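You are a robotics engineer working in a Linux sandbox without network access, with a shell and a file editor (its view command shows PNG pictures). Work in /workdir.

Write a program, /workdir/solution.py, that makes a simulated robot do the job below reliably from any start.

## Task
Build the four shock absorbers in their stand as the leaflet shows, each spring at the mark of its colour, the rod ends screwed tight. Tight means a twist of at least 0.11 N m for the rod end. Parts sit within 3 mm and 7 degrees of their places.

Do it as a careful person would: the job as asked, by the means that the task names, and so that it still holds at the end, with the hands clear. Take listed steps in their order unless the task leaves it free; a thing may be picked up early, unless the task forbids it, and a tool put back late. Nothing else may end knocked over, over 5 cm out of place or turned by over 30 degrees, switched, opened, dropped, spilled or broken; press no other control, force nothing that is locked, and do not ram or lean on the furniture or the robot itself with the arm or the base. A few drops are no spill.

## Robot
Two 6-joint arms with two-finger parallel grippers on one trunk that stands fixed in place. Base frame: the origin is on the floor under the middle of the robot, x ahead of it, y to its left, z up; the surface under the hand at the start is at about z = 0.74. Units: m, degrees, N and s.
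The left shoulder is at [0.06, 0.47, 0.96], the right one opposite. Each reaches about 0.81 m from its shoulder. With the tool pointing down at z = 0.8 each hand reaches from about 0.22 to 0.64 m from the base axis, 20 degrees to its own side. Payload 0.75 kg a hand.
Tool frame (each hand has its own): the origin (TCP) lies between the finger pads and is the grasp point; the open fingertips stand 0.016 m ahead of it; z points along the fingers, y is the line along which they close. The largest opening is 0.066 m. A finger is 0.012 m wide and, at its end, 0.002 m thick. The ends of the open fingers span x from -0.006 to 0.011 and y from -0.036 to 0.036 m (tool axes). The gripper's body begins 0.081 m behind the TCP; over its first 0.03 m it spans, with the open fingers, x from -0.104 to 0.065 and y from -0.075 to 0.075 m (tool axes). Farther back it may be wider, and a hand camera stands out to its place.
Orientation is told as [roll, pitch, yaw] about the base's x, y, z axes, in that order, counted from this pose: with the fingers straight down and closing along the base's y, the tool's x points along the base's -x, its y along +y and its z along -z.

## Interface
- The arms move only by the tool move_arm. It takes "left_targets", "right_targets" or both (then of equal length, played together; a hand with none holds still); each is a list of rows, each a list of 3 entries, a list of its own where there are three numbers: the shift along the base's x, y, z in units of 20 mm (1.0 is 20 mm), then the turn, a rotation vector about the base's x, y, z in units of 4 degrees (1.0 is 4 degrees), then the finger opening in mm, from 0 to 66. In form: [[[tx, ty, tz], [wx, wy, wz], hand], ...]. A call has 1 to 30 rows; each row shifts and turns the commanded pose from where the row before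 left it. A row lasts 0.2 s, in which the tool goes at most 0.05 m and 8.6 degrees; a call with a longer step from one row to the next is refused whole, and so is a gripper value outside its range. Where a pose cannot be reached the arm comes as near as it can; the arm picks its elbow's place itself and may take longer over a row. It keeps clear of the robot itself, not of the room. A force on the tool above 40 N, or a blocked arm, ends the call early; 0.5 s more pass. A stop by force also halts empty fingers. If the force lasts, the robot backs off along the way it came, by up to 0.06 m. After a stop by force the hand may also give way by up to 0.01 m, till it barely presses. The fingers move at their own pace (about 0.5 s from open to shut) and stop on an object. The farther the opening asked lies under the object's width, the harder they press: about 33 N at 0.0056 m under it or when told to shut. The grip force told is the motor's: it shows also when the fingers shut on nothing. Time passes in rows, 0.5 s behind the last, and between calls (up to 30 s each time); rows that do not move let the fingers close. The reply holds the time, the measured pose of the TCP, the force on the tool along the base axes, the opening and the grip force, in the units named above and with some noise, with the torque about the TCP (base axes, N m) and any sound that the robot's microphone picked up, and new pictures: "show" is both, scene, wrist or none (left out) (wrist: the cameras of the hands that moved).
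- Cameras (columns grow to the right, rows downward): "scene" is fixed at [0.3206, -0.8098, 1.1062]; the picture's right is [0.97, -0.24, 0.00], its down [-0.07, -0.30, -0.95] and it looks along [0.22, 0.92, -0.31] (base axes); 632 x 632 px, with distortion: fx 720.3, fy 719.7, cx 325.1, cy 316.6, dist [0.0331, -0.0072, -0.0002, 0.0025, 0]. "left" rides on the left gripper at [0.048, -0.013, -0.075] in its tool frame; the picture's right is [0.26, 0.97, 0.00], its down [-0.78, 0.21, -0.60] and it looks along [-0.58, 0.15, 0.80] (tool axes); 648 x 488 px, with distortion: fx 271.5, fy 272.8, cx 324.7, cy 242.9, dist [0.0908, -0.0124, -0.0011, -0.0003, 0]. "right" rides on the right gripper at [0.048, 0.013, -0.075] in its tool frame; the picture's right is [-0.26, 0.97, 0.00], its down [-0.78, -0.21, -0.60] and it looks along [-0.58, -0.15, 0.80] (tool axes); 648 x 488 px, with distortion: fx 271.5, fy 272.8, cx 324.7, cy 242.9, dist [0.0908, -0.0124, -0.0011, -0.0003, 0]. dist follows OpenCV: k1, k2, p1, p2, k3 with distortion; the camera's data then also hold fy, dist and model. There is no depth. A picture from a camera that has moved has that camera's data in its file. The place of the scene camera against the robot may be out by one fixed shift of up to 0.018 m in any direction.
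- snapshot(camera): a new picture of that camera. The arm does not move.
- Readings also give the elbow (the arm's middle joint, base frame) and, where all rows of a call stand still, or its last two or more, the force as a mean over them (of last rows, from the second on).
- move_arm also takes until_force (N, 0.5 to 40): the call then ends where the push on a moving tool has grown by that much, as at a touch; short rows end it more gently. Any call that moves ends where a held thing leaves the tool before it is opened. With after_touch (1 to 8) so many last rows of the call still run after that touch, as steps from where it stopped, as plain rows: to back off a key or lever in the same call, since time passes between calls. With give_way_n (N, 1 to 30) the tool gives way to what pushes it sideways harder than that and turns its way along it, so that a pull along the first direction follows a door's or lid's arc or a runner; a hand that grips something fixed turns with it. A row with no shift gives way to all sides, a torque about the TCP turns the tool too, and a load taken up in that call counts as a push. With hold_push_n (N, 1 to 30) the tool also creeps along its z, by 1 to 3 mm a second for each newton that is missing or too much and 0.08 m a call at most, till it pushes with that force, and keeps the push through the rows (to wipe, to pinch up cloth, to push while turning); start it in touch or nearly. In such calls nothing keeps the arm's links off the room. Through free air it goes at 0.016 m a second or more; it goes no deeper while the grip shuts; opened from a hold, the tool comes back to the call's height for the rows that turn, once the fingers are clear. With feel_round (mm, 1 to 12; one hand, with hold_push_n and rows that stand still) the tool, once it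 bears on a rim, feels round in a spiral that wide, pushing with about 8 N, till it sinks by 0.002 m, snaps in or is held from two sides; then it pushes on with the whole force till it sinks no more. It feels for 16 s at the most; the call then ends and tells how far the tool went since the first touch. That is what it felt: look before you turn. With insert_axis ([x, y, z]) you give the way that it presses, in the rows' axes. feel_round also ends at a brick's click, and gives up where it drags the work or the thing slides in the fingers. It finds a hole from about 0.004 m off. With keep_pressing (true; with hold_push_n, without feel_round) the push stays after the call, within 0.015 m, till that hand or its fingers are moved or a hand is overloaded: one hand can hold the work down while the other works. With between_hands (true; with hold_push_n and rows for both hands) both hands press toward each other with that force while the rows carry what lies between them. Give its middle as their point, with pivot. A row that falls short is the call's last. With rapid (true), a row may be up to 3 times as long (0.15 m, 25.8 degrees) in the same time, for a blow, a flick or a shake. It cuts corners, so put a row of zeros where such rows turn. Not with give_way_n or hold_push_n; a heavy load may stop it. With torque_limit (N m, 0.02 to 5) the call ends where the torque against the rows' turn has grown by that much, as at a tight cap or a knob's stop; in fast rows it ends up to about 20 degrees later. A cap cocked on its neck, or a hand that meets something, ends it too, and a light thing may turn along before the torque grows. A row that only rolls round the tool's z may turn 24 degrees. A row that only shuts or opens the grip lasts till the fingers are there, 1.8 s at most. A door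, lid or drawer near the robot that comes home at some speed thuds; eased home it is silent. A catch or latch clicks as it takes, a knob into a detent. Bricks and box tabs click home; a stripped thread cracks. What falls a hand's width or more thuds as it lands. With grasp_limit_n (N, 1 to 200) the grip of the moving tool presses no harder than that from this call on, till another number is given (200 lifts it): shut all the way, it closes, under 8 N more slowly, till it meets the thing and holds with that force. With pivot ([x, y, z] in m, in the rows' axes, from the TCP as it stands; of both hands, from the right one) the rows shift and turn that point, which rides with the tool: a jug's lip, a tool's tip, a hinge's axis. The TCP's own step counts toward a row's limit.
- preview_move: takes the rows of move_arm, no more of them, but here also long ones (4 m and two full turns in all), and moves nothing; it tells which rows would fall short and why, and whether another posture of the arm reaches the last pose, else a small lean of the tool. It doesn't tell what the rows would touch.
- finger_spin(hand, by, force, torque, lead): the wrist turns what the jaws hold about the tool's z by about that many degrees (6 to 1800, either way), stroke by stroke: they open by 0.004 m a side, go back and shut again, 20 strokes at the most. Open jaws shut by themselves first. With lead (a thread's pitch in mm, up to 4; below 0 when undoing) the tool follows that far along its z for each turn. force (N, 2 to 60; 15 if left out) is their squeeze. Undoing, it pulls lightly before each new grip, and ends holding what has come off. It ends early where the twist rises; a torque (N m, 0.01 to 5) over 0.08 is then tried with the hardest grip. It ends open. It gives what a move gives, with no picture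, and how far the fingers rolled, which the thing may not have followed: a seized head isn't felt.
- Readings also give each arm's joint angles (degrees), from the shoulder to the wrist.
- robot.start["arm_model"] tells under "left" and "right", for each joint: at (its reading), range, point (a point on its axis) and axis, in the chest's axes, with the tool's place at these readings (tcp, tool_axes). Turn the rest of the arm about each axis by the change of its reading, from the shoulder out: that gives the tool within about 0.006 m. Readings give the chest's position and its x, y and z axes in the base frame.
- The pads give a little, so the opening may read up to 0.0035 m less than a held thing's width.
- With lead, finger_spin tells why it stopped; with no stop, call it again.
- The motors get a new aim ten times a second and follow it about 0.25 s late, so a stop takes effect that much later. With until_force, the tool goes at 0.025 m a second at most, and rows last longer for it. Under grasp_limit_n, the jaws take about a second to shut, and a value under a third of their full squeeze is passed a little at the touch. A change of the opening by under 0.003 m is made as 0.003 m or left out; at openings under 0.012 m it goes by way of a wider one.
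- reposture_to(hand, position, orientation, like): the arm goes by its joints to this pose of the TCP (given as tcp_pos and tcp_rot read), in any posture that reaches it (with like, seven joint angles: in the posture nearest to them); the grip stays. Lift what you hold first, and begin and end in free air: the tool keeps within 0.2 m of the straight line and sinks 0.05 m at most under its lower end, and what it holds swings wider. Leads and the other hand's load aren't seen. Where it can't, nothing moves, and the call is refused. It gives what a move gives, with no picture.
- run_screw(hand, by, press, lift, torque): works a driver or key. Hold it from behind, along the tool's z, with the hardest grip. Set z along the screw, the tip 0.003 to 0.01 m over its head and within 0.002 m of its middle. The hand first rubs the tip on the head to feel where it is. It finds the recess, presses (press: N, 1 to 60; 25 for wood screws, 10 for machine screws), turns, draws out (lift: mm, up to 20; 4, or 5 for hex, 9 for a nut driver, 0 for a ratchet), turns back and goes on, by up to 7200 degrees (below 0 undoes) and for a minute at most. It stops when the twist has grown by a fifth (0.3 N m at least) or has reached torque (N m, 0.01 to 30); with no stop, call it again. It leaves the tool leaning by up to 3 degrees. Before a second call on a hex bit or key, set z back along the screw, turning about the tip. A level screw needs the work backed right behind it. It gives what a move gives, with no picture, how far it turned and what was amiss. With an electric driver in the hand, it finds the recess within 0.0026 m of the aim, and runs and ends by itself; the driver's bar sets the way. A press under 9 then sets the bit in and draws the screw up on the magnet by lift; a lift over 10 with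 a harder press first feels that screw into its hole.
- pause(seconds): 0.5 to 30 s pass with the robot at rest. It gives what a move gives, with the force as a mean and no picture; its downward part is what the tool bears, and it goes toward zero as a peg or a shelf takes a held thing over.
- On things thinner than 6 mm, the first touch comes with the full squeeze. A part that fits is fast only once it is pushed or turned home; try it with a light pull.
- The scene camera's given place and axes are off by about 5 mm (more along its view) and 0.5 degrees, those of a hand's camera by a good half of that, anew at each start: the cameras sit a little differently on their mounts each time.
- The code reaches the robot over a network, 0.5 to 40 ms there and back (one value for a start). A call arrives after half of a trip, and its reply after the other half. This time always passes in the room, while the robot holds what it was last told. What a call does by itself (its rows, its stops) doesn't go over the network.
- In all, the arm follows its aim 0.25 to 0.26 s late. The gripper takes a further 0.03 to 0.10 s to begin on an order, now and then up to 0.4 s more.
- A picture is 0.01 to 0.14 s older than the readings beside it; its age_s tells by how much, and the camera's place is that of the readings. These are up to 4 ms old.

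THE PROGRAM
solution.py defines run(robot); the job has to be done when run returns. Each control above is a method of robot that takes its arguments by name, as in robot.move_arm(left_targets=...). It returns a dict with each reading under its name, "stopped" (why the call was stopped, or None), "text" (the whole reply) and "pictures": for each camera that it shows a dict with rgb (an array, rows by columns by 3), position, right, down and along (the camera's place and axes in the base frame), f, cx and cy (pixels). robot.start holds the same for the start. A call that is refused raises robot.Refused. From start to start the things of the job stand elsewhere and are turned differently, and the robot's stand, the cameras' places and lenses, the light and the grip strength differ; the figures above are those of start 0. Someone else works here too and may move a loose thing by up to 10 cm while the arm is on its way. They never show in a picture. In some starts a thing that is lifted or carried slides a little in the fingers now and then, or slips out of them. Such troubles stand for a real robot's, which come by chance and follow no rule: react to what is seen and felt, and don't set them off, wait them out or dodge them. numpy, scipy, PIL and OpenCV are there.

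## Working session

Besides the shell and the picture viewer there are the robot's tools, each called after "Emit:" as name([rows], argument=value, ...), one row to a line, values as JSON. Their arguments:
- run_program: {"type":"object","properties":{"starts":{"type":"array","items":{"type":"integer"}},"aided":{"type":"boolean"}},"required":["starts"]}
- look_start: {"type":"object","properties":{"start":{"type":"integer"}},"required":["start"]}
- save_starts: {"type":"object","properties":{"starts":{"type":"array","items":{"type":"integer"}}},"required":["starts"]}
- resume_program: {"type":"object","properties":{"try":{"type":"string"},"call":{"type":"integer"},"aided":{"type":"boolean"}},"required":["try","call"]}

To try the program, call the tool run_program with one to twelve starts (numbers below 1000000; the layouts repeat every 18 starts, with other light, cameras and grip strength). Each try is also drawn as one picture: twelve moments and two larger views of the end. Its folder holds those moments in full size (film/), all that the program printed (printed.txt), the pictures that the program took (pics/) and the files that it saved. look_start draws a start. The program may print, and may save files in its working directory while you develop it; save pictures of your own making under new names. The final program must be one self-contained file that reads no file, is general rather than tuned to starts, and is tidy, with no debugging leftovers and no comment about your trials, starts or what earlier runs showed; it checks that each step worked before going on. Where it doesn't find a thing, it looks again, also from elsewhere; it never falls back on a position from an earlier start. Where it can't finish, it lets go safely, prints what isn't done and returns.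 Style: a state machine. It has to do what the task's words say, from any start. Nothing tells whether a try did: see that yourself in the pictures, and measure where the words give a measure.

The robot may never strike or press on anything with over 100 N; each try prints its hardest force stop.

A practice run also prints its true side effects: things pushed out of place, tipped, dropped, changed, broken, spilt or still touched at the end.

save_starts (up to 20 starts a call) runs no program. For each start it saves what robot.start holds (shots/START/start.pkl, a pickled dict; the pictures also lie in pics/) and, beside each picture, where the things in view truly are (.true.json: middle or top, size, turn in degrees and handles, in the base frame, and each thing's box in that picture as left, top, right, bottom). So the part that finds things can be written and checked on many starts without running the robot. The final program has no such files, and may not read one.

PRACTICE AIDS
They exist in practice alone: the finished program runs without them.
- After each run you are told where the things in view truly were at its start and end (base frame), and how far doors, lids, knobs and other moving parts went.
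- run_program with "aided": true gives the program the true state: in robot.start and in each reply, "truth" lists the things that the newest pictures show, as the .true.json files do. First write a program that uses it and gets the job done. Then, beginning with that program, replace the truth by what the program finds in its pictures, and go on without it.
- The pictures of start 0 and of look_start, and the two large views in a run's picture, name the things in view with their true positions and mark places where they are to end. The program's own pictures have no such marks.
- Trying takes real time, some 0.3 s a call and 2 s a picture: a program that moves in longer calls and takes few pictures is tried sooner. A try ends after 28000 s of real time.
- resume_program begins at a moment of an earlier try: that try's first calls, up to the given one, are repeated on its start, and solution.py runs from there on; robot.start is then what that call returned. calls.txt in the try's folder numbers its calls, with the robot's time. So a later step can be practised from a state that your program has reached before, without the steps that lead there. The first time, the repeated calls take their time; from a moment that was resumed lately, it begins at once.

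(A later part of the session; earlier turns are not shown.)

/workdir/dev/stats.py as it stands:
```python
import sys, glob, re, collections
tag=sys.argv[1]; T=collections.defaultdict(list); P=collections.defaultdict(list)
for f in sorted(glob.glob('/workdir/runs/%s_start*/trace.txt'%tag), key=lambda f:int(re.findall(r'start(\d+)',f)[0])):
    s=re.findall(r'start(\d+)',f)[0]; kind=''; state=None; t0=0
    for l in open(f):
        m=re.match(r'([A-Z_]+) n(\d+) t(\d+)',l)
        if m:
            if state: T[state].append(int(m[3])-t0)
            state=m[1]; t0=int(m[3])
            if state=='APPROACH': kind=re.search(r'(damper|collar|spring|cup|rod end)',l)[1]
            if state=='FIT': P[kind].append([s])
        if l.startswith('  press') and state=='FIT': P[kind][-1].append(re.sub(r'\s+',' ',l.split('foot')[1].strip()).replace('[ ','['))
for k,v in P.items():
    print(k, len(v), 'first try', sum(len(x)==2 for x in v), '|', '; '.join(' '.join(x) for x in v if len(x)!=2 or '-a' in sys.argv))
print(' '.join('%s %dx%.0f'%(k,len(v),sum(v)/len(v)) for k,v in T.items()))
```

Emit:
run_program(starts=[0,1,2,3,4,5,7,10,11,13,14,16], aided=true)

```text
start 0: the program ran to its end; ended at 578 s after 320 calls; force stops 0; side effects: none; picture: runs/037_start0/film.png
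truly, at the start (base frame, m): shock damper middle [0.489, 0.146, 0.766], turned -90.0 degrees; preload collar middle [0.389, 0.193, 0.753], turned -85.0 degrees; coil spring middle [0.572, -0.075, 0.778], turned -75.0 degrees; spring cup middle [0.386, 0.033, 0.756], turned 118.0 degrees; shock damper middle [0.489, 0.194, 0.766], turned -90.0 degrees; preload collar middle [0.561, 0.03, 0.753], turned 138.0 degrees; coil spring middle [0.552, -0.172, 0.778], turned -90.0 degrees; spring cup middle [0.354, -0.019, 0.756], turned -120.0 degrees; shock damper middle [0.489, 0.242, 0.766], turned -90.0 degrees; preload collar middle [0.393, 0.247, 0.753], turned 37.0 degrees; coil spring middle [0.552, -0.22, 0.778], turned -90.0 degrees; spring cup middle [0.622, -0.211, 0.756], turned -2.0 degrees; shock damper middle [0.489, 0.29, 0.766], turned -90.0 degrees; preload collar middle [0.372, 0.29, 0.753], turned -90.0 degrees; coil spring middle [0.525, -0.285, 0.778], turned 163.0 degrees; spring cup middle [0.478, -0.342, 0.747], turned -9.0 degrees
truly, at the end (base frame, m): shock damper middle [0.489, 0.146, 0.766], turned -90.0 degrees; preload collar middle [0.389, 0.193, 0.753], turned -85.0 degrees; coil spring middle [0.572, -0.075, 0.778], turned -75.0 degrees; spring cup middle [0.487, -0.061, 0.849], turned 98.0 degrees; shock damper middle [0.487, -0.061, 0.811], turned -93.0 degrees; preload collar middle [0.561, 0.03, 0.753], turned 138.0 degrees; coil spring middle [0.552, -0.172, 0.778], turned -90.0 degrees; spring cup middle [0.354, -0.019, 0.756], turned -120.0 degrees; shock damper middle [0.489, 0.242, 0.766], turned -90.0 degrees; preload collar middle [0.393, 0.247, 0.753], turned 37.0 degrees; coil spring middle [0.552, -0.22, 0.778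], turned -90.0 degrees; spring cup middle [0.622, -0.211, 0.756], turned -2.0 degrees; shock damper middle [0.489, 0.29, 0.766], turned -90.0 degrees; preload collar middle [0.487, -0.061, 0.785], turned -71.0 degrees; coil spring middle [0.487, -0.061, 0.819], turned 135.0 degrees; spring cup middle [0.478, -0.342, 0.747], turned -9.0 degrees
Shock absorber 2 is not finished: dev.
Shock absorber 3 is not finished: dev.
Shock absorber 4 is not finished: dev.
t578 cpu31 [5, 0, 0, 0] tight 1

start 1: the program ran to its end; ended at 577 s after 316 calls; force stops 0; side effects: none; picture: runs/037_start1/film.png
truly, at the start (base frame, m): shock damper middle [0.489, 0.146, 0.766], turned -90.0 degrees; preload collar middle [0.588, -0.039, 0.753], turned -73.0 degrees; coil spring middle [0.589, -0.107, 0.778], turned -40.0 degrees; spring cup middle [0.352, -0.001, 0.756], turned 27.0 degrees; shock damper middle [0.489, 0.194, 0.766], turned -90.0 degrees; preload collar middle [0.377, 0.136, 0.753], turned -149.0 degrees; coil spring middle [0.53, -0.142, 0.778], turned -84.0 degrees; spring cup middle [0.37, 0.08, 0.756], turned 88.0 degrees; shock damper middle [0.489, 0.242, 0.766], turned -90.0 degrees; preload collar middle [0.372, 0.242, 0.753], turned -90.0 degrees; coil spring middle [0.58, -0.227, 0.778], turned 150.0 degrees; spring cup middle [0.495, -0.229, 0.756], turned -69.0 degrees; shock damper middle [0.489, 0.29, 0.766], turned -90.0 degrees; preload collar middle [0.41, 0.256, 0.753], turned 179.0 degrees; coil spring middle [0.595, -0.349, 0.769], turned -142.0 degrees; spring cup middle [0.333, -0.314, 0.747], turned 151.0 degrees
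truly, at the end (base frame, m): shock damper middle [0.49, 0.146, 0.766], turned -90.0 degrees; preload collar middle [0.588, -0.039, 0.753], turned -73.0 degrees; coil spring middle [0.589, -0.107, 0.778], turned -40.0 degrees; spring cup middle [0.41, 0.009, 0.756], turned 27.0 degrees; shock damper middle [0.483, -0.006, 0.811], turned -98.0 degrees; preload collar middle [0.483, -0.006, 0.785], turned -136.0 degrees; coil spring middle [0.53, -0.142, 0.778], turned -84.0 degrees; spring cup middle [0.483, -0.006, 0.849], turned 39.0 degrees; shock damper middle [0.49, 0.242, 0.766], turned -90.0 degrees; preload collar middle [0.372, 0.242, 0.753], turned -90.0 degrees; coil spring middle [0.58, -0.227, 0.778], turned 150.0 degrees; spring cup middle [0.495, -0.229, 0.756], turned -69.0 degrees; shock damper middle [0.49, 0.29, 0.766], turned -90.0 degrees; preload collar middle [0.41, 0.256, 0.753], turned 179.0 degrees; coil spring middle [0.483, -0.006, 0.819], turned -110.0 degrees; spring cup middle [0.333, -0.314, 0.747], turned 151.0 degrees
Shock absorber 1 is not finished: dev.
Shock absorber 3 is not finished: dev.
Shock absorber 4 is not finished: dev.
t576 cpu38 [0, 5, 0, 0] tight 1 APPROACH:the cup was not where it had been seen

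start 2: the program ran to its end; ended at 576 s after 292 calls; force stops 0; side effects: none; picture: runs/037_start2/film.png
truly, at the start (base frame, m): shock damper middle [0.439, 0.146, 0.766], turned -90.0 degrees; preload collar middle [0.308, 0.012, 0.753], turned 11.0 degrees; coil spring middle [0.515, -0.042, 0.778], turned -107.0 degrees; spring cup middle [0.327, -0.094, 0.756], turned 4.0 degrees; shock damper middle [0.439, 0.194, 0.766], turned -90.0 degrees; preload collar middle [0.327, 0.116, 0.753], turned 14.0 degrees; coil spring middle [0.523, -0.102, 0.778], turned 124.0 degrees; spring cup middle [0.33, -0.135, 0.756], turned 120.0 degrees; shock damper middle [0.439, 0.242, 0.766], turned -90.0 degrees; preload collar middle [0.358, 0.246, 0.753], turned -42.0 degrees; coil spring middle [0.462, -0.21, 0.778], turned -129.0 degrees; spring cup middle [0.384, -0.225, 0.756], turned 57.0 degrees; shock damper middle [0.439, 0.29, 0.766], turned -90.0 degrees; preload collar middle [0.291, 0.271, 0.753], turned 79.0 degrees; coil spring middle [0.455, -0.314, 0.769], turned 5.0 degrees; spring cup middle [0.562, -0.314, 0.747], turned -42.0 degrees
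truly, at the end (base frame, m): shock damper middle [0.44, 0.146, 0.766], turned -90.0 degrees; preload collar middle [0.308, 0.012, 0.753], turned 11.0 degrees; coil spring middle [0.515, -0.042, 0.778], turned -107.0 degrees; spring cup middle [0.327, -0.094, 0.756], turned 4.0 degrees; shock damper middle [0.437, 0.035, 0.811], turned -92.0 degrees; preload collar middle [0.437, 0.035, 0.785], turned -30.0 degrees; coil spring middle [0.437, 0.035, 0.819], turned 107.0 degrees; spring cup middle [0.33, -0.135, 0.756], turned 120.0 degrees; shock damper middle [0.44, 0.242, 0.766], turned -90.0 degrees; preload collar middle [0.358, 0.246, 0.753], turned -42.0 degrees; coil spring middle [0.462, -0.21, 0.778], turned -129.0 degrees; shock damper middle [0.44, 0.29, 0.766], turned -90.0 degrees; preload collar middle [0.291, 0.271, 0.753], turned 78.0 degrees; coil spring middle [0.455, -0.314, 0.769], turned 5.0 degrees; spring cup middle [0.437, 0.035, 0.849], turned -101.0 degrees; rod end middle [0.321, -0.027, 0.754], turned -102.0 degrees
Shock absorber 1 is not finished: dev.
Shock absorber 2 is not finished: dev.
Shock absorber 4 is not finished: dev.
t576 cpu42 [0, 0, 5, 0] tight 1

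start 3: the program ran to its end; ended at 527 s after 288 calls; force stops 0; side effects: none; picture: runs/037_start3/film.png
truly, at the start (base frame, m): shock damper middle [0.439, 0.196, 0.766], turned -90.0 degrees; preload collar middle [0.528, -0.004, 0.753], turned -128.0 degrees; coil spring middle [0.459, -0.085, 0.778], turned 167.0 degrees; spring cup middle [0.324, 0.079, 0.756], turned 20.0 degrees; shock damper middle [0.439, 0.244, 0.766], turned -90.0 degrees; coil spring middle [0.525, -0.107, 0.778], turned -5.0 degrees; spring cup middle [0.367, 0.145, 0.756], turned -72.0 degrees; shock damper middle [0.439, 0.292, 0.766], turned -90.0 degrees; coil spring middle [0.502, -0.189, 0.778], turned 119.0 degrees; spring cup middle [0.422, -0.17, 0.756], turned -90.0 degrees; shock damper middle [0.439, 0.34, 0.766], turned -90.0 degrees; preload collar middle [0.292, 0.337, 0.753], turned 15.0 degrees; coil spring middle [0.456, -0.286, 0.769], turned -74.0 degrees; spring cup middle [0.371, -0.277, 0.747], turned -133.0 degrees; rod end middle [0.342, -0.074, 0.761], turned -90.0 degrees; rod end middle [0.312, -0.114, 0.754], turned -33.0 degrees
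truly, at the end (base frame, m): shock damper middle [0.439, 0.196, 0.766], turned -90.0 degrees; preload collar middle [0.528, -0.004, 0.753], turned -128.0 degrees; coil spring middle [0.436, 0.133, 0.819], turned -119.0 degrees; spring cup middle [0.437, 0.133, 0.849], turned 176.0 degrees; shock damper middle [0.437, 0.133, 0.811], turned -94.0 degrees; preload collar middle [0.292, 0.249, 0.753], turned -177.0 degrees; coil spring middle [0.525, -0.107, 0.778], turned -5.0 degrees; spring cup middle [0.367, 0.145, 0.756], turned -72.0 degrees; shock damper middle [0.439, 0.292, 0.766], turned -90.0 degrees; preload collar middle [0.322, 0.292, 0.753], turned -90.0 degrees; coil spring middle [0.502, -0.189, 0.778], turned 119.0 degrees; spring cup middle [0.422, -0.17, 0.756], turned -90.0 degrees; shock damper middle [0.439, 0.34, 0.766], turned -90.0 degrees; preload collar middle [0.437, 0.133, 0.785], turned 168.0 degrees; coil spring middle [0.456, -0.286, 0.769], turned -74.0 degrees; spring cup middle [0.371, -0.277, 0.747], turned -133.0 degrees
Shock absorber 1 is not finished: dev.
Shock absorber 2 is not finished: dev.
Shock absorber 3 is not finished: dev.
t527 cpu28 [0, 0, 0, 5] tight 1

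start 4: the program ran to its end; ended at 688 s after 387 calls; force stops 0; side effects: none; picture: runs/037_start4/film.png
truly, at the start (base frame, m): shock damper middle [0.489, 0.146, 0.766], turned -90.0 degrees; preload collar middle [0.352, -0.105, 0.753], turned 174.0 degrees; coil spring middle [0.575, -0.104, 0.778], turned -73.0 degrees; spring cup middle [0.406, -0.087, 0.756], turned -71.0 degrees; shock damper middle [0.489, 0.194, 0.766], turned -90.0 degrees; preload collar middle [0.365, 0.091, 0.753], turned -39.0 degrees; coil spring middle [0.552, -0.172, 0.778], turned -90.0 degrees; spring cup middle [0.579, 0.102, 0.756], turned -54.0 degrees; shock damper middle [0.489, 0.242, 0.766], turned -90.0 degrees; preload collar middle [0.372, 0.242, 0.753], turned -90.0 degrees; coil spring middle [0.606, -0.242, 0.778], turned -135.0 degrees; spring cup middle [0.472, -0.22, 0.756], turned -90.0 degrees; shock damper middle [0.489, 0.29, 0.766], turned -90.0 degrees; preload collar middle [0.372, 0.29, 0.753], turned -90.0 degrees; coil spring middle [0.516, -0.277, 0.778], turned -149.0 degrees; spring cup middle [0.437, -0.284, 0.756], turned -47.0 degrees
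truly, at the end (base frame, m): shock damper middle [0.489, 0.146, 0.766], turned -90.0 degrees; preload collar middle [0.352, -0.105, 0.753], turned 174.0 degrees; coil spring middle [0.575, -0.104, 0.778], turned -73.0 degrees; spring cup middle [0.406, -0.087, 0.756], turned -71.0 degrees; shock damper middle [0.488, -0.058, 0.811], turned -91.0 degrees; preload collar middle [0.488, -0.058, 0.785], turned -104.0 degrees; coil spring middle [0.552, -0.172, 0.778], turned -90.0 degrees; spring cup middle [0.579, 0.102, 0.756], turned -54.0 degrees; shock damper middle [0.489, 0.242, 0.766], turned -90.0 degrees; preload collar middle [0.372, 0.242, 0.753], turned -90.0 degrees; coil spring middle [0.606, -0.242, 0.778], turned -135.0 degrees; spring cup middle [0.488, -0.058, 0.849], turned -151.0 degrees; shock damper middle [0.489, 0.29, 0.766], turned -90.0 degrees; preload collar middle [0.372, 0.29, 0.753], turned -90.0 degrees; coil spring middle [0.488, -0.058, 0.819], turned -143.0 degrees; spring cup middle [0.437, -0.284, 0.756], turned -47.0 degrees
Shock absorber 2 is not finished: dev.
Shock absorber 3 is not finished: dev.
Shock absorber 4 is not finished: dev.
t688 cpu43 [5, 0, 0, 0] tight 1 SCREW:stopped in row 2 (right hand): the held thing left; SCREW:stopped in row 2 (right hand): the held thing left

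start 5: the program ran to its end; ended at 597 s after 331 calls; force stops 0; side effects: none; picture: runs/037_start5/film.png
truly, at the start (base frame, m): shock damper middle [0.489, 0.146, 0.766], turned -90.0 degrees; preload collar middle [0.347, 0.011, 0.753], turned 39.0 degrees; coil spring middle [0.555, -0.007, 0.778], turned 174.0 degrees; spring cup middle [0.369, 0.075, 0.756], turned 42.0 degrees; shock damper middle [0.489, 0.194, 0.766], turned -90.0 degrees; preload collar middle [0.372, 0.194, 0.753], turned -90.0 degrees; coil spring middle [0.521, -0.145, 0.778], turned 30.0 degrees; spring cup middle [0.355, -0.053, 0.756], turned -42.0 degrees; shock damper middle [0.489, 0.242, 0.766], turned -90.0 degrees; preload collar middle [0.368, 0.281, 0.753], turned -87.0 degrees; coil spring middle [0.552, -0.22, 0.778], turned -90.0 degrees; spring cup middle [0.427, -0.246, 0.756], turned 126.0 degrees; shock damper middle [0.489, 0.29, 0.766], turned -90.0 degrees; preload collar middle [0.576, 0.257, 0.753], turned -65.0 degrees; coil spring middle [0.552, -0.268, 0.778], turned -90.0 degrees; spring cup middle [0.543, -0.355, 0.747], turned 20.0 degrees
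truly, at the end (base frame, m): shock damper middle [0.489, 0.146, 0.766], turned -90.0 degrees; preload collar middle [0.347, 0.011, 0.753], turned 39.0 degrees; coil spring middle [0.555, -0.007, 0.778], turned 174.0 degrees; spring cup middle [0.487, -0.013, 0.849], turned -3.0 degrees; shock damper middle [0.489, 0.194, 0.766], turned -90.0 degrees; preload collar middle [0.372, 0.194, 0.753], turned -90.0 degrees; coil spring middle [0.521, -0.145, 0.778], turned 30.0 degrees; spring cup middle [0.355, -0.053, 0.756], turned -42.0 degrees; shock damper middle [0.487, -0.013, 0.811], turned -91.0 degrees; preload collar middle [0.487, -0.013, 0.785], turned -158.0 degrees; coil spring middle [0.552, -0.22, 0.778], turned -90.0 degrees; spring cup middle [0.427, -0.246, 0.756], turned 126.0 degrees; shock damper middle [0.489, 0.29, 0.766], turned -90.0 degrees; preload collar middle [0.576, 0.257, 0.753], turned -65.0 degrees; coil spring middle [0.487, -0.013, 0.819], turned 180.0 degrees; spring cup middle [0.543, -0.355, 0.747], turned 20.0 degrees
Shock absorber 1 is not finished: dev.
Shock absorber 3 is not finished: dev.
Shock absorber 4 is not finished: dev.
t596 cpu32 [0, 5, 0, 0] tight 1

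start 7: the program ran to its end; ended at 624 s after 345 calls; force stops 0; side effects: none; picture: runs/037_start7/film.png
truly, at the start (base frame, m): shock damper middle [0.439, 0.196, 0.766], turned -90.0 degrees; preload collar middle [0.326, 0.078, 0.753], turned 66.0 degrees; coil spring middle [0.527, -0.012, 0.778], turned 59.0 degrees; spring cup middle [0.34, 0.183, 0.756], turned 74.0 degrees; shock damper middle [0.439, 0.244, 0.766], turned -90.0 degrees; preload collar middle [0.526, 0.084, 0.753], turned 119.0 degrees; coil spring middle [0.462, -0.116, 0.778], turned -94.0 degrees; spring cup middle [0.351, -0.031, 0.756], turned -100.0 degrees; shock damper middle [0.439, 0.292, 0.766], turned -90.0 degrees; preload collar middle [0.299, 0.34, 0.753], turned -78.0 degrees; coil spring middle [0.539, -0.166, 0.778], turned -62.0 degrees; spring cup middle [0.459, -0.183, 0.756], turned 147.0 degrees; shock damper middle [0.439, 0.34, 0.766], turned -90.0 degrees; preload collar middle [0.339, 0.338, 0.753], turned 4.0 degrees; coil spring middle [0.562, -0.258, 0.769], turned 8.0 degrees; spring cup middle [0.372, -0.253, 0.75], turned -152.0 degrees
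truly, at the end (base frame, m): shock damper middle [0.439, 0.196, 0.766], turned -90.0 degrees; preload collar middle [0.437, 0.133, 0.785], turned -161.0 degrees; coil spring middle [0.436, 0.133, 0.819], turned -26.0 degrees; spring cup middle [0.436, 0.133, 0.849], turned -118.0 degrees; shock damper middle [0.437, 0.133, 0.811], turned -94.0 degrees; preload collar middle [0.526, 0.084, 0.753], turned 119.0 degrees; coil spring middle [0.462, -0.116, 0.778], turned -94.0 degrees; spring cup middle [0.351, -0.031, 0.756], turned -100.0 degrees; shock damper middle [0.439, 0.292, 0.766], turned -90.0 degrees; preload collar middle [0.299, 0.34, 0.753], turned -78.0 degrees; coil spring middle [0.539, -0.166, 0.778], turned -62.0 degrees; spring cup middle [0.459, -0.183, 0.756], turned 147.0 degrees; shock damper middle [0.439, 0.34, 0.766], turned -90.0 degrees; preload collar middle [0.339, 0.338, 0.753], turned 4.0 degrees; coil spring middle [0.562, -0.258, 0.769], turned 8.0 degrees; spring cup middle [0.372, -0.253, 0.75], turned -152.0 degrees
Shock absorber 1 is not finished: dev.
Shock absorber 2 is not finished: dev.
Shock absorber 3 is not finished: dev.
t624 cpu36 [0, 0, 0, 5] tight 1 APPROACH:the rod end was not where it had been seen

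start 10: the program ran to its end; ended at 528 s after 281 calls; force stops 0; side effects: none; picture: runs/037_start10/film.png
truly, at the start (base frame, m): shock damper middle [0.439, 0.146, 0.766], turned -90.0 degrees; preload collar middle [0.329, -0.039, 0.753], turned -104.0 degrees; coil spring middle [0.54, -0.13, 0.778], turned -36.0 degrees; spring cup middle [0.312, -0.139, 0.756], turned 98.0 degrees; shock damper middle [0.439, 0.194, 0.766], turned -90.0 degrees; preload collar middle [0.364, 0.071, 0.753], turned 34.0 degrees; coil spring middle [0.496, -0.146, 0.778], turned -177.0 degrees; spring cup middle [0.307, 0.028, 0.756], turned 158.0 degrees; shock damper middle [0.439, 0.242, 0.766], turned -90.0 degrees; preload collar middle [0.322, 0.242, 0.753], turned -90.0 degrees; coil spring middle [0.46, -0.244, 0.778], turned -83.0 degrees; spring cup middle [0.309, -0.235, 0.756], turned -22.0 degrees; shock damper middle [0.439, 0.29, 0.766], turned -90.0 degrees; preload collar middle [0.343, 0.284, 0.753], turned -74.0 degrees; coil spring middle [0.562, -0.261, 0.778], turned 79.0 degrees; spring cup middle [0.424, -0.312, 0.747], turned 82.0 degrees
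truly, at the end (base frame, m): shock damper middle [0.44, 0.146, 0.766], turned -90.0 degrees; preload collar middle [0.437, 0.035, 0.785], turned -131.0 degrees; coil spring middle [0.54, -0.13, 0.778], turned -36.0 degrees; spring cup middle [0.312, -0.139, 0.756], turned 98.0 degrees; shock damper middle [0.437, 0.035, 0.811], turned -92.0 degrees; preload collar middle [0.364, 0.071, 0.753], turned 34.0 degrees; coil spring middle [0.437, 0.036, 0.819], turned -92.0 degrees; spring cup middle [0.307, 0.028, 0.756], turned 158.0 degrees; shock damper middle [0.44, 0.242, 0.766], turned -90.0 degrees; preload collar middle [0.322, 0.242, 0.753], turned -90.0 degrees; coil spring middle [0.46, -0.244, 0.778], turned -83.0 degrees; spring cup middle [0.309, -0.235, 0.756], turned -22.0 degrees; shock damper middle [0.44, 0.29, 0.766], turned -90.0 degrees; preload collar middle [0.343, 0.284, 0.753], turned -74.0 degrees; coil spring middle [0.562, -0.261, 0.778], turned 79.0 degrees; spring cup middle [0.437, 0.036, 0.849], turned 62.0 degrees
Shock absorber 1 is not finished: dev.
Shock absorber 2 is not finished: dev.
Shock absorber 4 is not finished: dev.
t528 cpu30 [0, 0, 5, 0] tight 1

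start 11: the program ran to its end; ended at 536 s after 281 calls; force stops 0; side effects: none; picture: runs/037_start11/film.png
truly, at the start (base frame, m): shock damper middle [0.439, 0.146, 0.766], turned -90.0 degrees; preload collar middle [0.302, 0.063, 0.753], turned 141.0 degrees; coil spring middle [0.523, -0.15, 0.778], turned 162.0 degrees; spring cup middle [0.536, 0.029, 0.756], turned -35.0 degrees; shock damper middle [0.439, 0.194, 0.766], turned -90.0 degrees; preload collar middle [0.353, -0.023, 0.753], turned 54.0 degrees; coil spring middle [0.453, -0.171, 0.778], turned -136.0 degrees; spring cup middle [0.392, -0.172, 0.756], turned -120.0 degrees; shock damper middle [0.439, 0.242, 0.766], turned -90.0 degrees; preload collar middle [0.322, 0.242, 0.753], turned -90.0 degrees; coil spring middle [0.502, -0.22, 0.778], turned -90.0 degrees; spring cup middle [0.547, -0.221, 0.756], turned -93.0 degrees; shock damper middle [0.439, 0.29, 0.766], turned -90.0 degrees; preload collar middle [0.295, 0.286, 0.753], turned 19.0 degrees; coil spring middle [0.415, -0.362, 0.769], turned -37.0 degrees; spring cup middle [0.328, -0.313, 0.747], turned 27.0 degrees
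truly, at the end (base frame, m): shock damper middle [0.439, 0.146, 0.766], turned -90.0 degrees; preload collar middle [0.302, 0.063, 0.753], turned 141.0 degrees; coil spring middle [0.523, -0.15, 0.778], turned 162.0 degrees; spring cup middle [0.536, 0.029, 0.756], turned -35.0 degrees; shock damper middle [0.436, 0.084, 0.811], turned -94.0 degrees; preload collar middle [0.353, -0.023, 0.753], turned 54.0 degrees; coil spring middle [0.436, 0.084, 0.819], turned -105.0 degrees; spring cup middle [0.392, -0.172, 0.756], turned -120.0 degrees; shock damper middle [0.439, 0.242, 0.766], turned -90.0 degrees; preload collar middle [0.322, 0.242, 0.753], turned -90.0 degrees; coil spring middle [0.502, -0.22, 0.778], turned -90.0 degrees; spring cup middle [0.547, -0.221, 0.756], turned -93.0 degrees; shock damper middle [0.439, 0.29, 0.766], turned -90.0 degrees; preload collar middle [0.436, 0.084, 0.785], turned 130.0 degrees; coil spring middle [0.415, -0.362, 0.769], turned -37.0 degrees; spring cup middle [0.436, 0.084, 0.849], turned -16.0 degrees
Shock absorber 1 is not finished: dev.
Shock absorber 2 is not finished: dev.
Shock absorber 3 is not finished: dev.
t536 cpu32 [0, 0, 0, 5] tight 1

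start 13: the program ran to its end; ended at 545 s after 294 calls; force stops 0; side effects: none; picture: runs/037_start13/film.png
truly, at the start (base frame, m): shock damper middle [0.439, 0.146, 0.766], turned -90.0 degrees; preload collar middle [0.525, -0.012, 0.753], turned 28.0 degrees; coil spring middle [0.502, -0.124, 0.778], turned -90.0 degrees; spring cup middle [0.526, -0.065, 0.756], turned 95.0 degrees; shock damper middle [0.439, 0.194, 0.766], turned -90.0 degrees; preload collar middle [0.307, 0.105, 0.753], turned 47.0 degrees; coil spring middle [0.536, -0.174, 0.778], turned -128.0 degrees; spring cup middle [0.52, 0.054, 0.756], turned 31.0 degrees; shock damper middle [0.439, 0.242, 0.766], turned -90.0 degrees; preload collar middle [0.308, 0.242, 0.753], turned -13.0 degrees; coil spring middle [0.611, -0.231, 0.751], turned -85.0 degrees; spring cup middle [0.377, -0.209, 0.756], turned 41.0 degrees; shock damper middle [0.439, 0.29, 0.766], turned -90.0 degrees; preload collar middle [0.339, 0.288, 0.753], turned 0.0 degrees; coil spring middle [0.525, -0.322, 0.769], turned 21.0 degrees; spring cup middle [0.445, -0.313, 0.747], turned -36.0 degrees
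truly, at the end (base frame, m): shock damper middle [0.439, 0.146, 0.766], turned -90.0 degrees; preload collar middle [0.525, -0.012, 0.753], turned 28.0 degrees; coil spring middle [0.502, -0.124, 0.778], turned -90.0 degrees; spring cup middle [0.526, -0.065, 0.756], turned 95.0 degrees; shock damper middle [0.437, -0.013, 0.811], turned -93.0 degrees; preload collar middle [0.307, 0.105, 0.753], turned 47.0 degrees; coil spring middle [0.536, -0.174, 0.778], turned -128.0 degrees; spring cup middle [0.52, 0.054, 0.756], turned 31.0 degrees; shock damper middle [0.439, 0.242, 0.766], turned -90.0 degrees; preload collar middle [0.437, -0.013, 0.785], turned -161.0 degrees; coil spring middle [0.611, -0.231, 0.751], turned -85.0 degrees; spring cup middle [0.377, -0.209, 0.756], turned 41.0 degrees; shock damper middle [0.439, 0.29, 0.766], turned -90.0 degrees; preload collar middle [0.339, 0.288, 0.753], turned 0.0 degrees; coil spring middle [0.436, -0.013, 0.819], turned 131.0 degrees; spring cup middle [0.436, -0.013, 0.849], turned -81.0 degrees
Shock absorber 1 is not finished: dev.
Shock absorber 3 is not finished: dev.
Shock absorber 4 is not finished: dev.
t545 cpu26 [0, 5, 0, 0] tight 1

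start 14: the program ran to its end; ended at 726 s after 395 calls; force stops 0; side effects: sh end4 is still touched; picture: runs/037_start14/film.png
truly, at the start (base frame, m): shock damper middle [0.489, 0.146, 0.766], turned -90.0 degrees; preload collar middle [0.578, -0.003, 0.753], turned 4.0 degrees; coil spring middle [0.574, -0.056, 0.778], turned 22.0 degrees; spring cup middle [0.402, 0.061, 0.756], turned 31.0 degrees; shock damper middle [0.489, 0.194, 0.766], turned -90.0 degrees; preload collar middle [0.359, 0.123, 0.753], turned 149.0 degrees; coil spring middle [0.531, -0.121, 0.778], turned 17.0 degrees; spring cup middle [0.577, -0.137, 0.756], turned -130.0 degrees; shock damper middle [0.489, 0.242, 0.766], turned -90.0 degrees; preload collar middle [0.392, 0.24, 0.753], turned -23.0 degrees; coil spring middle [0.571, -0.239, 0.778], turned -72.0 degrees; spring cup middle [0.343, -0.215, 0.756], turned 85.0 degrees; shock damper middle [0.489, 0.29, 0.766], turned -90.0 degrees; preload collar middle [0.372, 0.29, 0.753], turned -90.0 degrees; coil spring middle [0.621, -0.269, 0.778], turned -135.0 degrees; spring cup middle [0.425, -0.258, 0.756], turned -23.0 degrees
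truly, at the end (base frame, m): shock damper middle [0.49, 0.146, 0.766], turned -90.0 degrees; preload collar middle [0.578, -0.003, 0.753], turned 4.0 degrees; coil spring middle [0.574, -0.056, 0.778], turned 22.0 degrees; spring cup middle [0.402, 0.061, 0.756], turned 31.0 degrees; shock damper middle [0.49, 0.194, 0.766], turned -90.0 degrees; preload collar middle [0.359, 0.123, 0.753], turned 149.0 degrees; coil spring middle [0.499, 0.032, 0.819], turned 35.0 degrees; spring cup middle [0.577, -0.137, 0.756], turned -130.0 degrees; shock damper middle [0.5, 0.032, 0.812], turned -96.0 degrees; preload collar middle [0.392, 0.24, 0.753], turned -23.0 degrees; coil spring middle [0.571, -0.239, 0.778], turned -72.0 degrees; spring cup middle [0.5, 0.032, 0.849], turned 110.0 degrees; shock damper middle [0.49, 0.29, 0.766], turned -90.0 degrees; preload collar middle [0.499, 0.032, 0.786], turned -7.0 degrees; coil spring middle [0.621, -0.269, 0.778], turned -135.0 degrees; spring cup middle [0.425, -0.258, 0.756], turned -23.0 degrees
t726 cpu54 [0, 0, 5, 0] tight 0 SCREW:the rod end's eye could not be gripped; SCREW:the rod end's eye could not be gripped; SCREW:the rod end's eye could not be gripped

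start 16: the program ran to its end; ended at 593 s after 331 calls; force stops 0; side effects: none; picture: runs/037_start16/film.png
truly, at the start (base frame, m): shock damper middle [0.489, 0.196, 0.766], turned -90.0 degrees; preload collar middle [0.575, 0.183, 0.753], turned -110.0 degrees; coil spring middle [0.552, -0.074, 0.778], turned -90.0 degrees; spring cup middle [0.399, -0.028, 0.756], turned 47.0 degrees; shock damper middle [0.489, 0.244, 0.766], turned -90.0 degrees; preload collar middle [0.403, 0.136, 0.753], turned 27.0 degrees; coil spring middle [0.542, -0.14, 0.778], turned 90.0 degrees; spring cup middle [0.415, 0.092, 0.756], turned -69.0 degrees; shock damper middle [0.489, 0.292, 0.766], turned -90.0 degrees; preload collar middle [0.372, 0.292, 0.753], turned -90.0 degrees; coil spring middle [0.552, -0.192, 0.778], turned -73.0 degrees; spring cup middle [0.472, -0.17, 0.756], turned -90.0 degrees; shock damper middle [0.489, 0.34, 0.766], turned -90.0 degrees; preload collar middle [0.372, 0.34, 0.753], turned -90.0 degrees; coil spring middle [0.51, -0.32, 0.769], turned -138.0 degrees; spring cup middle [0.431, -0.358, 0.747], turned 45.0 degrees
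truly, at the end (base frame, m): shock damper middle [0.489, 0.196, 0.766], turned -90.0 degrees; preload collar middle [0.575, 0.183, 0.753], turned -110.0 degrees; coil spring middle [0.552, -0.074, 0.778], turned -90.0 degrees; spring cup middle [0.399, -0.028, 0.756], turned 47.0 degrees; shock damper middle [0.489, 0.244, 0.766], turned -90.0 degrees; preload collar middle [0.403, 0.136, 0.753], turned 27.0 degrees; coil spring middle [0.542, -0.14, 0.778], turned 90.0 degrees; spring cup middle [0.415, 0.092, 0.756], turned -69.0 degrees; shock damper middle [0.485, -0.005, 0.811], turned -93.0 degrees; preload collar middle [0.372, 0.292, 0.753], turned -90.0 degrees; coil spring middle [0.552, -0.192, 0.778], turned -73.0 degrees; spring cup middle [0.484, -0.005, 0.849], turned -156.0 degrees; shock damper middle [0.489, 0.34, 0.766], turned -90.0 degrees; preload collar middle [0.485, -0.006, 0.785], turned -48.0 degrees; coil spring middle [0.484, -0.006, 0.819], turned 172.0 degrees; spring cup middle [0.431, -0.358, 0.747], turned 45.0 degrees
Shock absorber 2 is not finished: dev.
Shock absorber 3 is not finished: dev.
Shock absorber 4 is not finished: dev.
t593 cpu33 [5, 0, 0, 0] tight 1
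```

```bash
cd /workdir; python dev/stats.py 037 | cut -c1-250; for s in 14 4; do echo == $s; sed -n '/rod end slot/,$p' runs/037_start$s/trace.txt | cut -c1-260; done
```

```text
damper 12 first try 9 | 0 [1.8 -0.9 17.9] [2.9 -1.1 17.7] [-0.9 -1.3 21. ] [2.1 -0.1 9.3]; 5 [0.7 -0.7 17.5] [1.9 -0.9 17.5] [-1. -0.9 20. ] [0.9 0.5 9.5]; 7 [2.9 -0.8 17.6] [2.1 -0.4 9.2]
collar 12 first try 12 | 
spring 12 first try 12 | 
cup 12 first try 12 | 
rod end 12 first try 11 | 7 [0.5 1.8 115.6] [2.1 1.3 114.6] [-2.6 1.9 114.6] [3.1 3.3 114.6] [-0.9 -0.2 110.8]
CALIBRATE 12x46 SURVEY 14x58 CHOOSE 89x0 APPROACH 62x10 PICK 60x13 CARRY 60x7 FIT 60x25 CHECK 60x0 INSPECT 71x5 SCREW 16x122 RECOVER 4x7
== 14
APPROACH n177 t432 right rod end slot 24 cost 2.6 at [-147. -343.   -4.] t98 pick 26u put 72a
  sight False
  track [ 0.7 -1.  -0.1] a2 rest1 
PICK n178 t438
  descend 13.3/13.0 [-0.6  0.7 -0.3]
  sight False
  held w11.1 share 0.94/53 d[-1.1 -0.   1.3] pitch 0.4 tilt 98.5  
CARRY n185 t449
  sight [ 0.3 -0.1  0.4]
  held w11.1 share 0.85/52 d[-0.8  0.1  1.1] pitch 0.4 tilt 0.1  
FIT n186 t454
  land 7 [-0.2 -0.1  0.1] trim [0.  0.2 0.4 0.4 0.3 0.3]
  press 2.4' 2.0' 2.3' 0.7' 0.0' foot [  0.    1.8 111.6]
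CHECK n202 t475 
  sight [ 0.  -0.3 -0.1]
INSPECT n202 t475
  sight [ 0.   0.1 -0. ]
CHOOSE n203 t481
SCREW n203 t481
  sight [-0.4  0.2  0. ]
  descend 11.6/12.8 2.4/1.2 [-1.1 -0.6 -1.2]
  posture left [45. 45. 52.  2. 67. 90.] tilt 14
  stroke 147 [ 0.   1.4 -1.1] w12.5: 1/12.9 w12.9 f18 [-2.9 -0.7 -0.9]  true [-1.4 -1.   1. ] t3 y-90.0 
  descend 7.0/6.8 [-0.8 -0.1  0. ]
  stroke 326 [-0.9  1.4  0.2] w12.7: 9/12.7 w12.7 f18 [-3.6 -2.2  0.8]  true [-0.4 -1.   1. ] t3 y-90.0 
  descend 3.5/5.3 3.8/1.8 [-1.   0.1 -2.2]
  stroke 506 [-0.7  1.6 -2.4] w12.9: 7/12.6 w12.6 f20 [-5.1 -1.6 -2.9]  true [-1.4 -1.   1. ] t3 y-90.0 
  stroke 686 [-0.2  2.7 -3.5] w12.7: 10/12.7 w12.7 f16 [-5.7 -2.2 -3.2]  true [-1.4 -1.   1. ] t3 y-90.0 
  stroke 866 [-0.8  0.8  1.2] w12.6: 9/12.6 w12.6 f17 [-3.4 -2.   1.6]  true [-0.4 -1.   1. ] t2 y-92.0 
  stroke 1046 [ 1.   2.1 -0.4] w12.9: 3/12.7 w12.7 f19 [-2.6 -0.1 -0.6]  true [-0.4  0.   1. ] t1 y-90.0 
  descend 6.4/7.3 2.0/0.9 [-1.  -0.7 -0.6]
  stroke 1225 [-0.8  0.3 -0.8] w13.0: 9/12.9 w12.9 f19 [-3.7 -2.1 -0.6]  true [-1.4 -1.   1. ] t3 y-90.0 
  descend 5.5/6.1 [-0.6 -0.   0.4]
  stroke 1405 [-1.   1.7  0.3] w12.7: 4/12.6 w12.6 f17 [-2.8 -0.4  0.9]  true [-0.4 -1.   1. ] t2 y-91.0 
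  descend 3.6/5.7 3.9/2.1 [ 0.3 -0.4 -1.9]
  stroke 1584 [ 0.3  0.7 -2.1] w13.2: 6/13.2 w13.2 f19 [-5.  -4.3 -1.4]  true [-1.4 -1.   1. ] t3 y-92.0 
  stroke 1764 [-0.9  2.2 -1.9] w12.9: 10/12.9 w12.9 f20 [-8.  -4.6 -1.4]  true [-2.4 -2.   1. ] t4 y-91.0 
  stroke 1944 [1.4 0.6 2.2] w12.5: 5/12.5 w12.5 f17 [-0.1 -2.4  3.4]  true [ 0.6 -1.   1. ] t1 y-94.0 
  stroke 2143 [-1.9  2.7 -2.4] w12.5: -3/12.0 -3 -0 6 7 14 16 21 24 17 19 16 16 9 w11.5 f33 [-3.   2.4 -2.2]  true [ 5.6 -1.   2. ] t9 y-96.0 
  descend 5.0/5.2 [-0.8  0.7 -0.1]
  pinch failed -90
  pinch failed 90
  descend 6.0/5.8 [1.  0.3 0.3]
  pinch failed -90
  SETBACK the rod end's eye could not be gripped
RECOVER n341 t656
CHOOSE n345 t663
SCREW n345 t663
  sight False
  descend 13.5/12.8 [-1.4 -0.  -0.8]
  pinch failed -90
  land 6 [0.2 0.1 1.6] trim [0.1 0.3 0.2 0.  0.3 0.2]
  descend 9.2/7.6 [-0.4 -0.2 -1.7]
  pinch failed 90
  pinch failed -90
  SETBACK the rod end's eye could not be gripped
RECOVER n372 t696
CHOOSE n376 t703
SCREW n376 t703
  sight False
  land 3 [ 0.1 -0.1  1.5] trim [0.  0.1 0.2 0.  0.2 0.1]
  descend 14.5/13.5 [-0.2 -0.7 -1. ]
  pinch failed -90
  pinch failed 90
  pinch failed -90
  SETBACK the rod end's eye could not be gripped
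RECOVER n395 t726
== 4
APPROACH n170 t392 right rod end slot -72 cost 2.5 at [ -92. -363.   -4.] t96 pick 26u put 70a
  sight False
  track [ 0.8 -0.5 -0. ] a3 rest1 
PICK n171 t397
  descend 14.4/13.9 [-0.2 -1.2 -0.7]
  sight False
  held w11.0 share 0.96/45 d[-2.1 -0.1  1. ] pitch 0.8 tilt 98.6  
CARRY n180 t411
  sight [ 0.5 -0.1  0.4]
  held w11.0 share 0.86/44 d[-1.9 -0.   0.9] pitch 0.6 tilt 0.5  
FIT n181 t417
  press 2.5' 2.7' 3.2' 0.2' 0.1' -0.0' foot [  0.9   3.3 111.1]
CHECK n195 t434 
  sight [ 0.1  0.1 -0. ]
INSPECT n195 t434
  sight [ 0.2 -0.   0.1]
CHOOSE n196 t441
SCREW n196 t441
  sight [-0.   0.4  0.1]
  descend 13.9/13.2 [0.4 0.5 0.2]
  posture right [ 44.  44.  55.  -0.  69. -90.] tilt 11
  stroke 28 [ 1.2 -0.6  0.1] w12.0: 4/12.2 w12.2 f18 [ 0.6 -2.3  0. ]  true [0.6 0.  1. ] t1 y-90.0 
  land 6 [-0.2 -0.6 -1.3] trim [0.  0.2 0.4 0.2 0.3 0.4]
  descend 1.8/4.7 2.4/2.9 [ 0.9 -0.   0.9]
  stroke 208 [-1.1 -0.3  0.7] w12.2: 5/12.0 w12.0 f17 [ 2.3 -4.1  2.2]  true [ 1.6 -1.   1. ] t2 y-93.0 
  stroke 388 [-1.9 -0.3 -3. ] w12.5: 8/12.2 w12.2 f17 [ 2.  -6.2 -2.1]  true [ 0.6 -2.   1. ] t3 y-91.0 
  stroke 568 [-0.6  1.   1.6] w12.0: 8/12.0 w12.0 f15 [ 2.  -2.2  3.1]  true [1.6 0.  1. ] t1 y-94.0 
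  stroke 748 [-2.5 -1.5 -0. ] w12.2: 5/12.0 w12.0 f17 [ 0.1 -3.7  0.4]  true [ 0.6 -1.   1. ] t2 y-90.0 
  stroke 928 [-0.8  1.6  1.2] w12.2: 0/12.0 w12.0 f17 [ 1.1 -1.6  2. ]  true [0.6 0.  1. ] t0 y-94.0 
  stroke 1108 [-1.2 -0.4  1.2] w12.0: 8/12.2 w12.2 f15 [ 1.3 -3.3  1.2]  true [ 1.6 -1.   1. ] t2 y-90.0 
  descend 3.0/4.8 2.5/1.8 [ 0.4  0.5 -1.2]
  stroke 1287 [-1.8 -0.3 -1.3] w12.5: 9/12.5 w12.5 f17 [ 3.1 -3.7 -0.6]  true [ 1.6 -1.   1. ] t2 y-90.0 
  stroke 1467 [-3.6 -1.1 -3.1] w12.2: 2/12.0 w12.0 f18 [ 0.7 -6.1 -1.9]  true [ 0.6 -2.   2. ] t3 y-94.0 
  stroke 1647 [-0.4  1.   1.1] w12.2: 1/12.2 w12.2 f17 [ 1.6 -2.   2.1]  true [0.6 0.  1. ] t1 y-94.0 
  stroke 1827 [-2.  -0.7 -0.7] w12.5: 3/12.2 w12.2 f18 [ 1.1 -4.4 -0.8]  true [ 1.6 -1.   1. ] t2 y-91.0 
  descend 7.7/6.9 [ 0.3 -0.1 -0.9]
  stroke 2025 [-1.1 -0.3 -1. ] w12.2: 10/12.0 4 3 2 2 8 13 19 13 14 13 6 w11.8 f33 [ 2.6 -6.7  0.1]  true [2.6 0.  1. ] t4 y-90.0 
  stroke 2248 [-0.8  1.9  1.7] w11.5: 3 -2 4 7 15 13 20 17 8 21 19 26 19 28 22 20 25 w11.3 f33 [ 1.5 -0.5  2.4]  true [2.6 2.  1. ] t2 y-97.0 
  pinch failed 90
  descend 5.9/6.8 1.0/0.9 [ 0.6 -0.4 -0.2]
  pinch failed -90
  SETBACK stopped in row 2 (right hand): the held thing left the tool; the commanded pose is now the measured one
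RECOVER n339 t617
CHOOSE n344 t625
SCREW n344 t625
  sight [-0.2 -0.7 -0.3]
  descend 12.3/12.5 [-0.2 -0.8  2.2]
  pinch failed 90
  pinch failed -90
  SETBACK stopped in row 2 (right hand): the held thing left the tool; the commanded pose is now the measured one
RECOVER n362 t648
CHOOSE n367 t655
SCREW n367 t655
  sight [-0.2 -0.4 -0. ]
  descend 10.2/11.0 0.6/0.8 [-1.3 -0.   1.9]
  pinch failed 90
  stroke 2304 [-2.9  0.6  1.8] w11.0: 23 27 27 [0.5 0.7 2. ] w12.2: 20/12.2 [-0.6 -0.1  0.3] w10.3: 35/10.1 w10.1 f33 [ 0.5 -2.1  0.2]  true [1.6 1.  1. ] t2 y-97.0 TIGHT
INSPECT n384 t679
  sight [ 0.2 -0.1  0. ]
CHOOSE n385 t683
FINISH n385 t683
```

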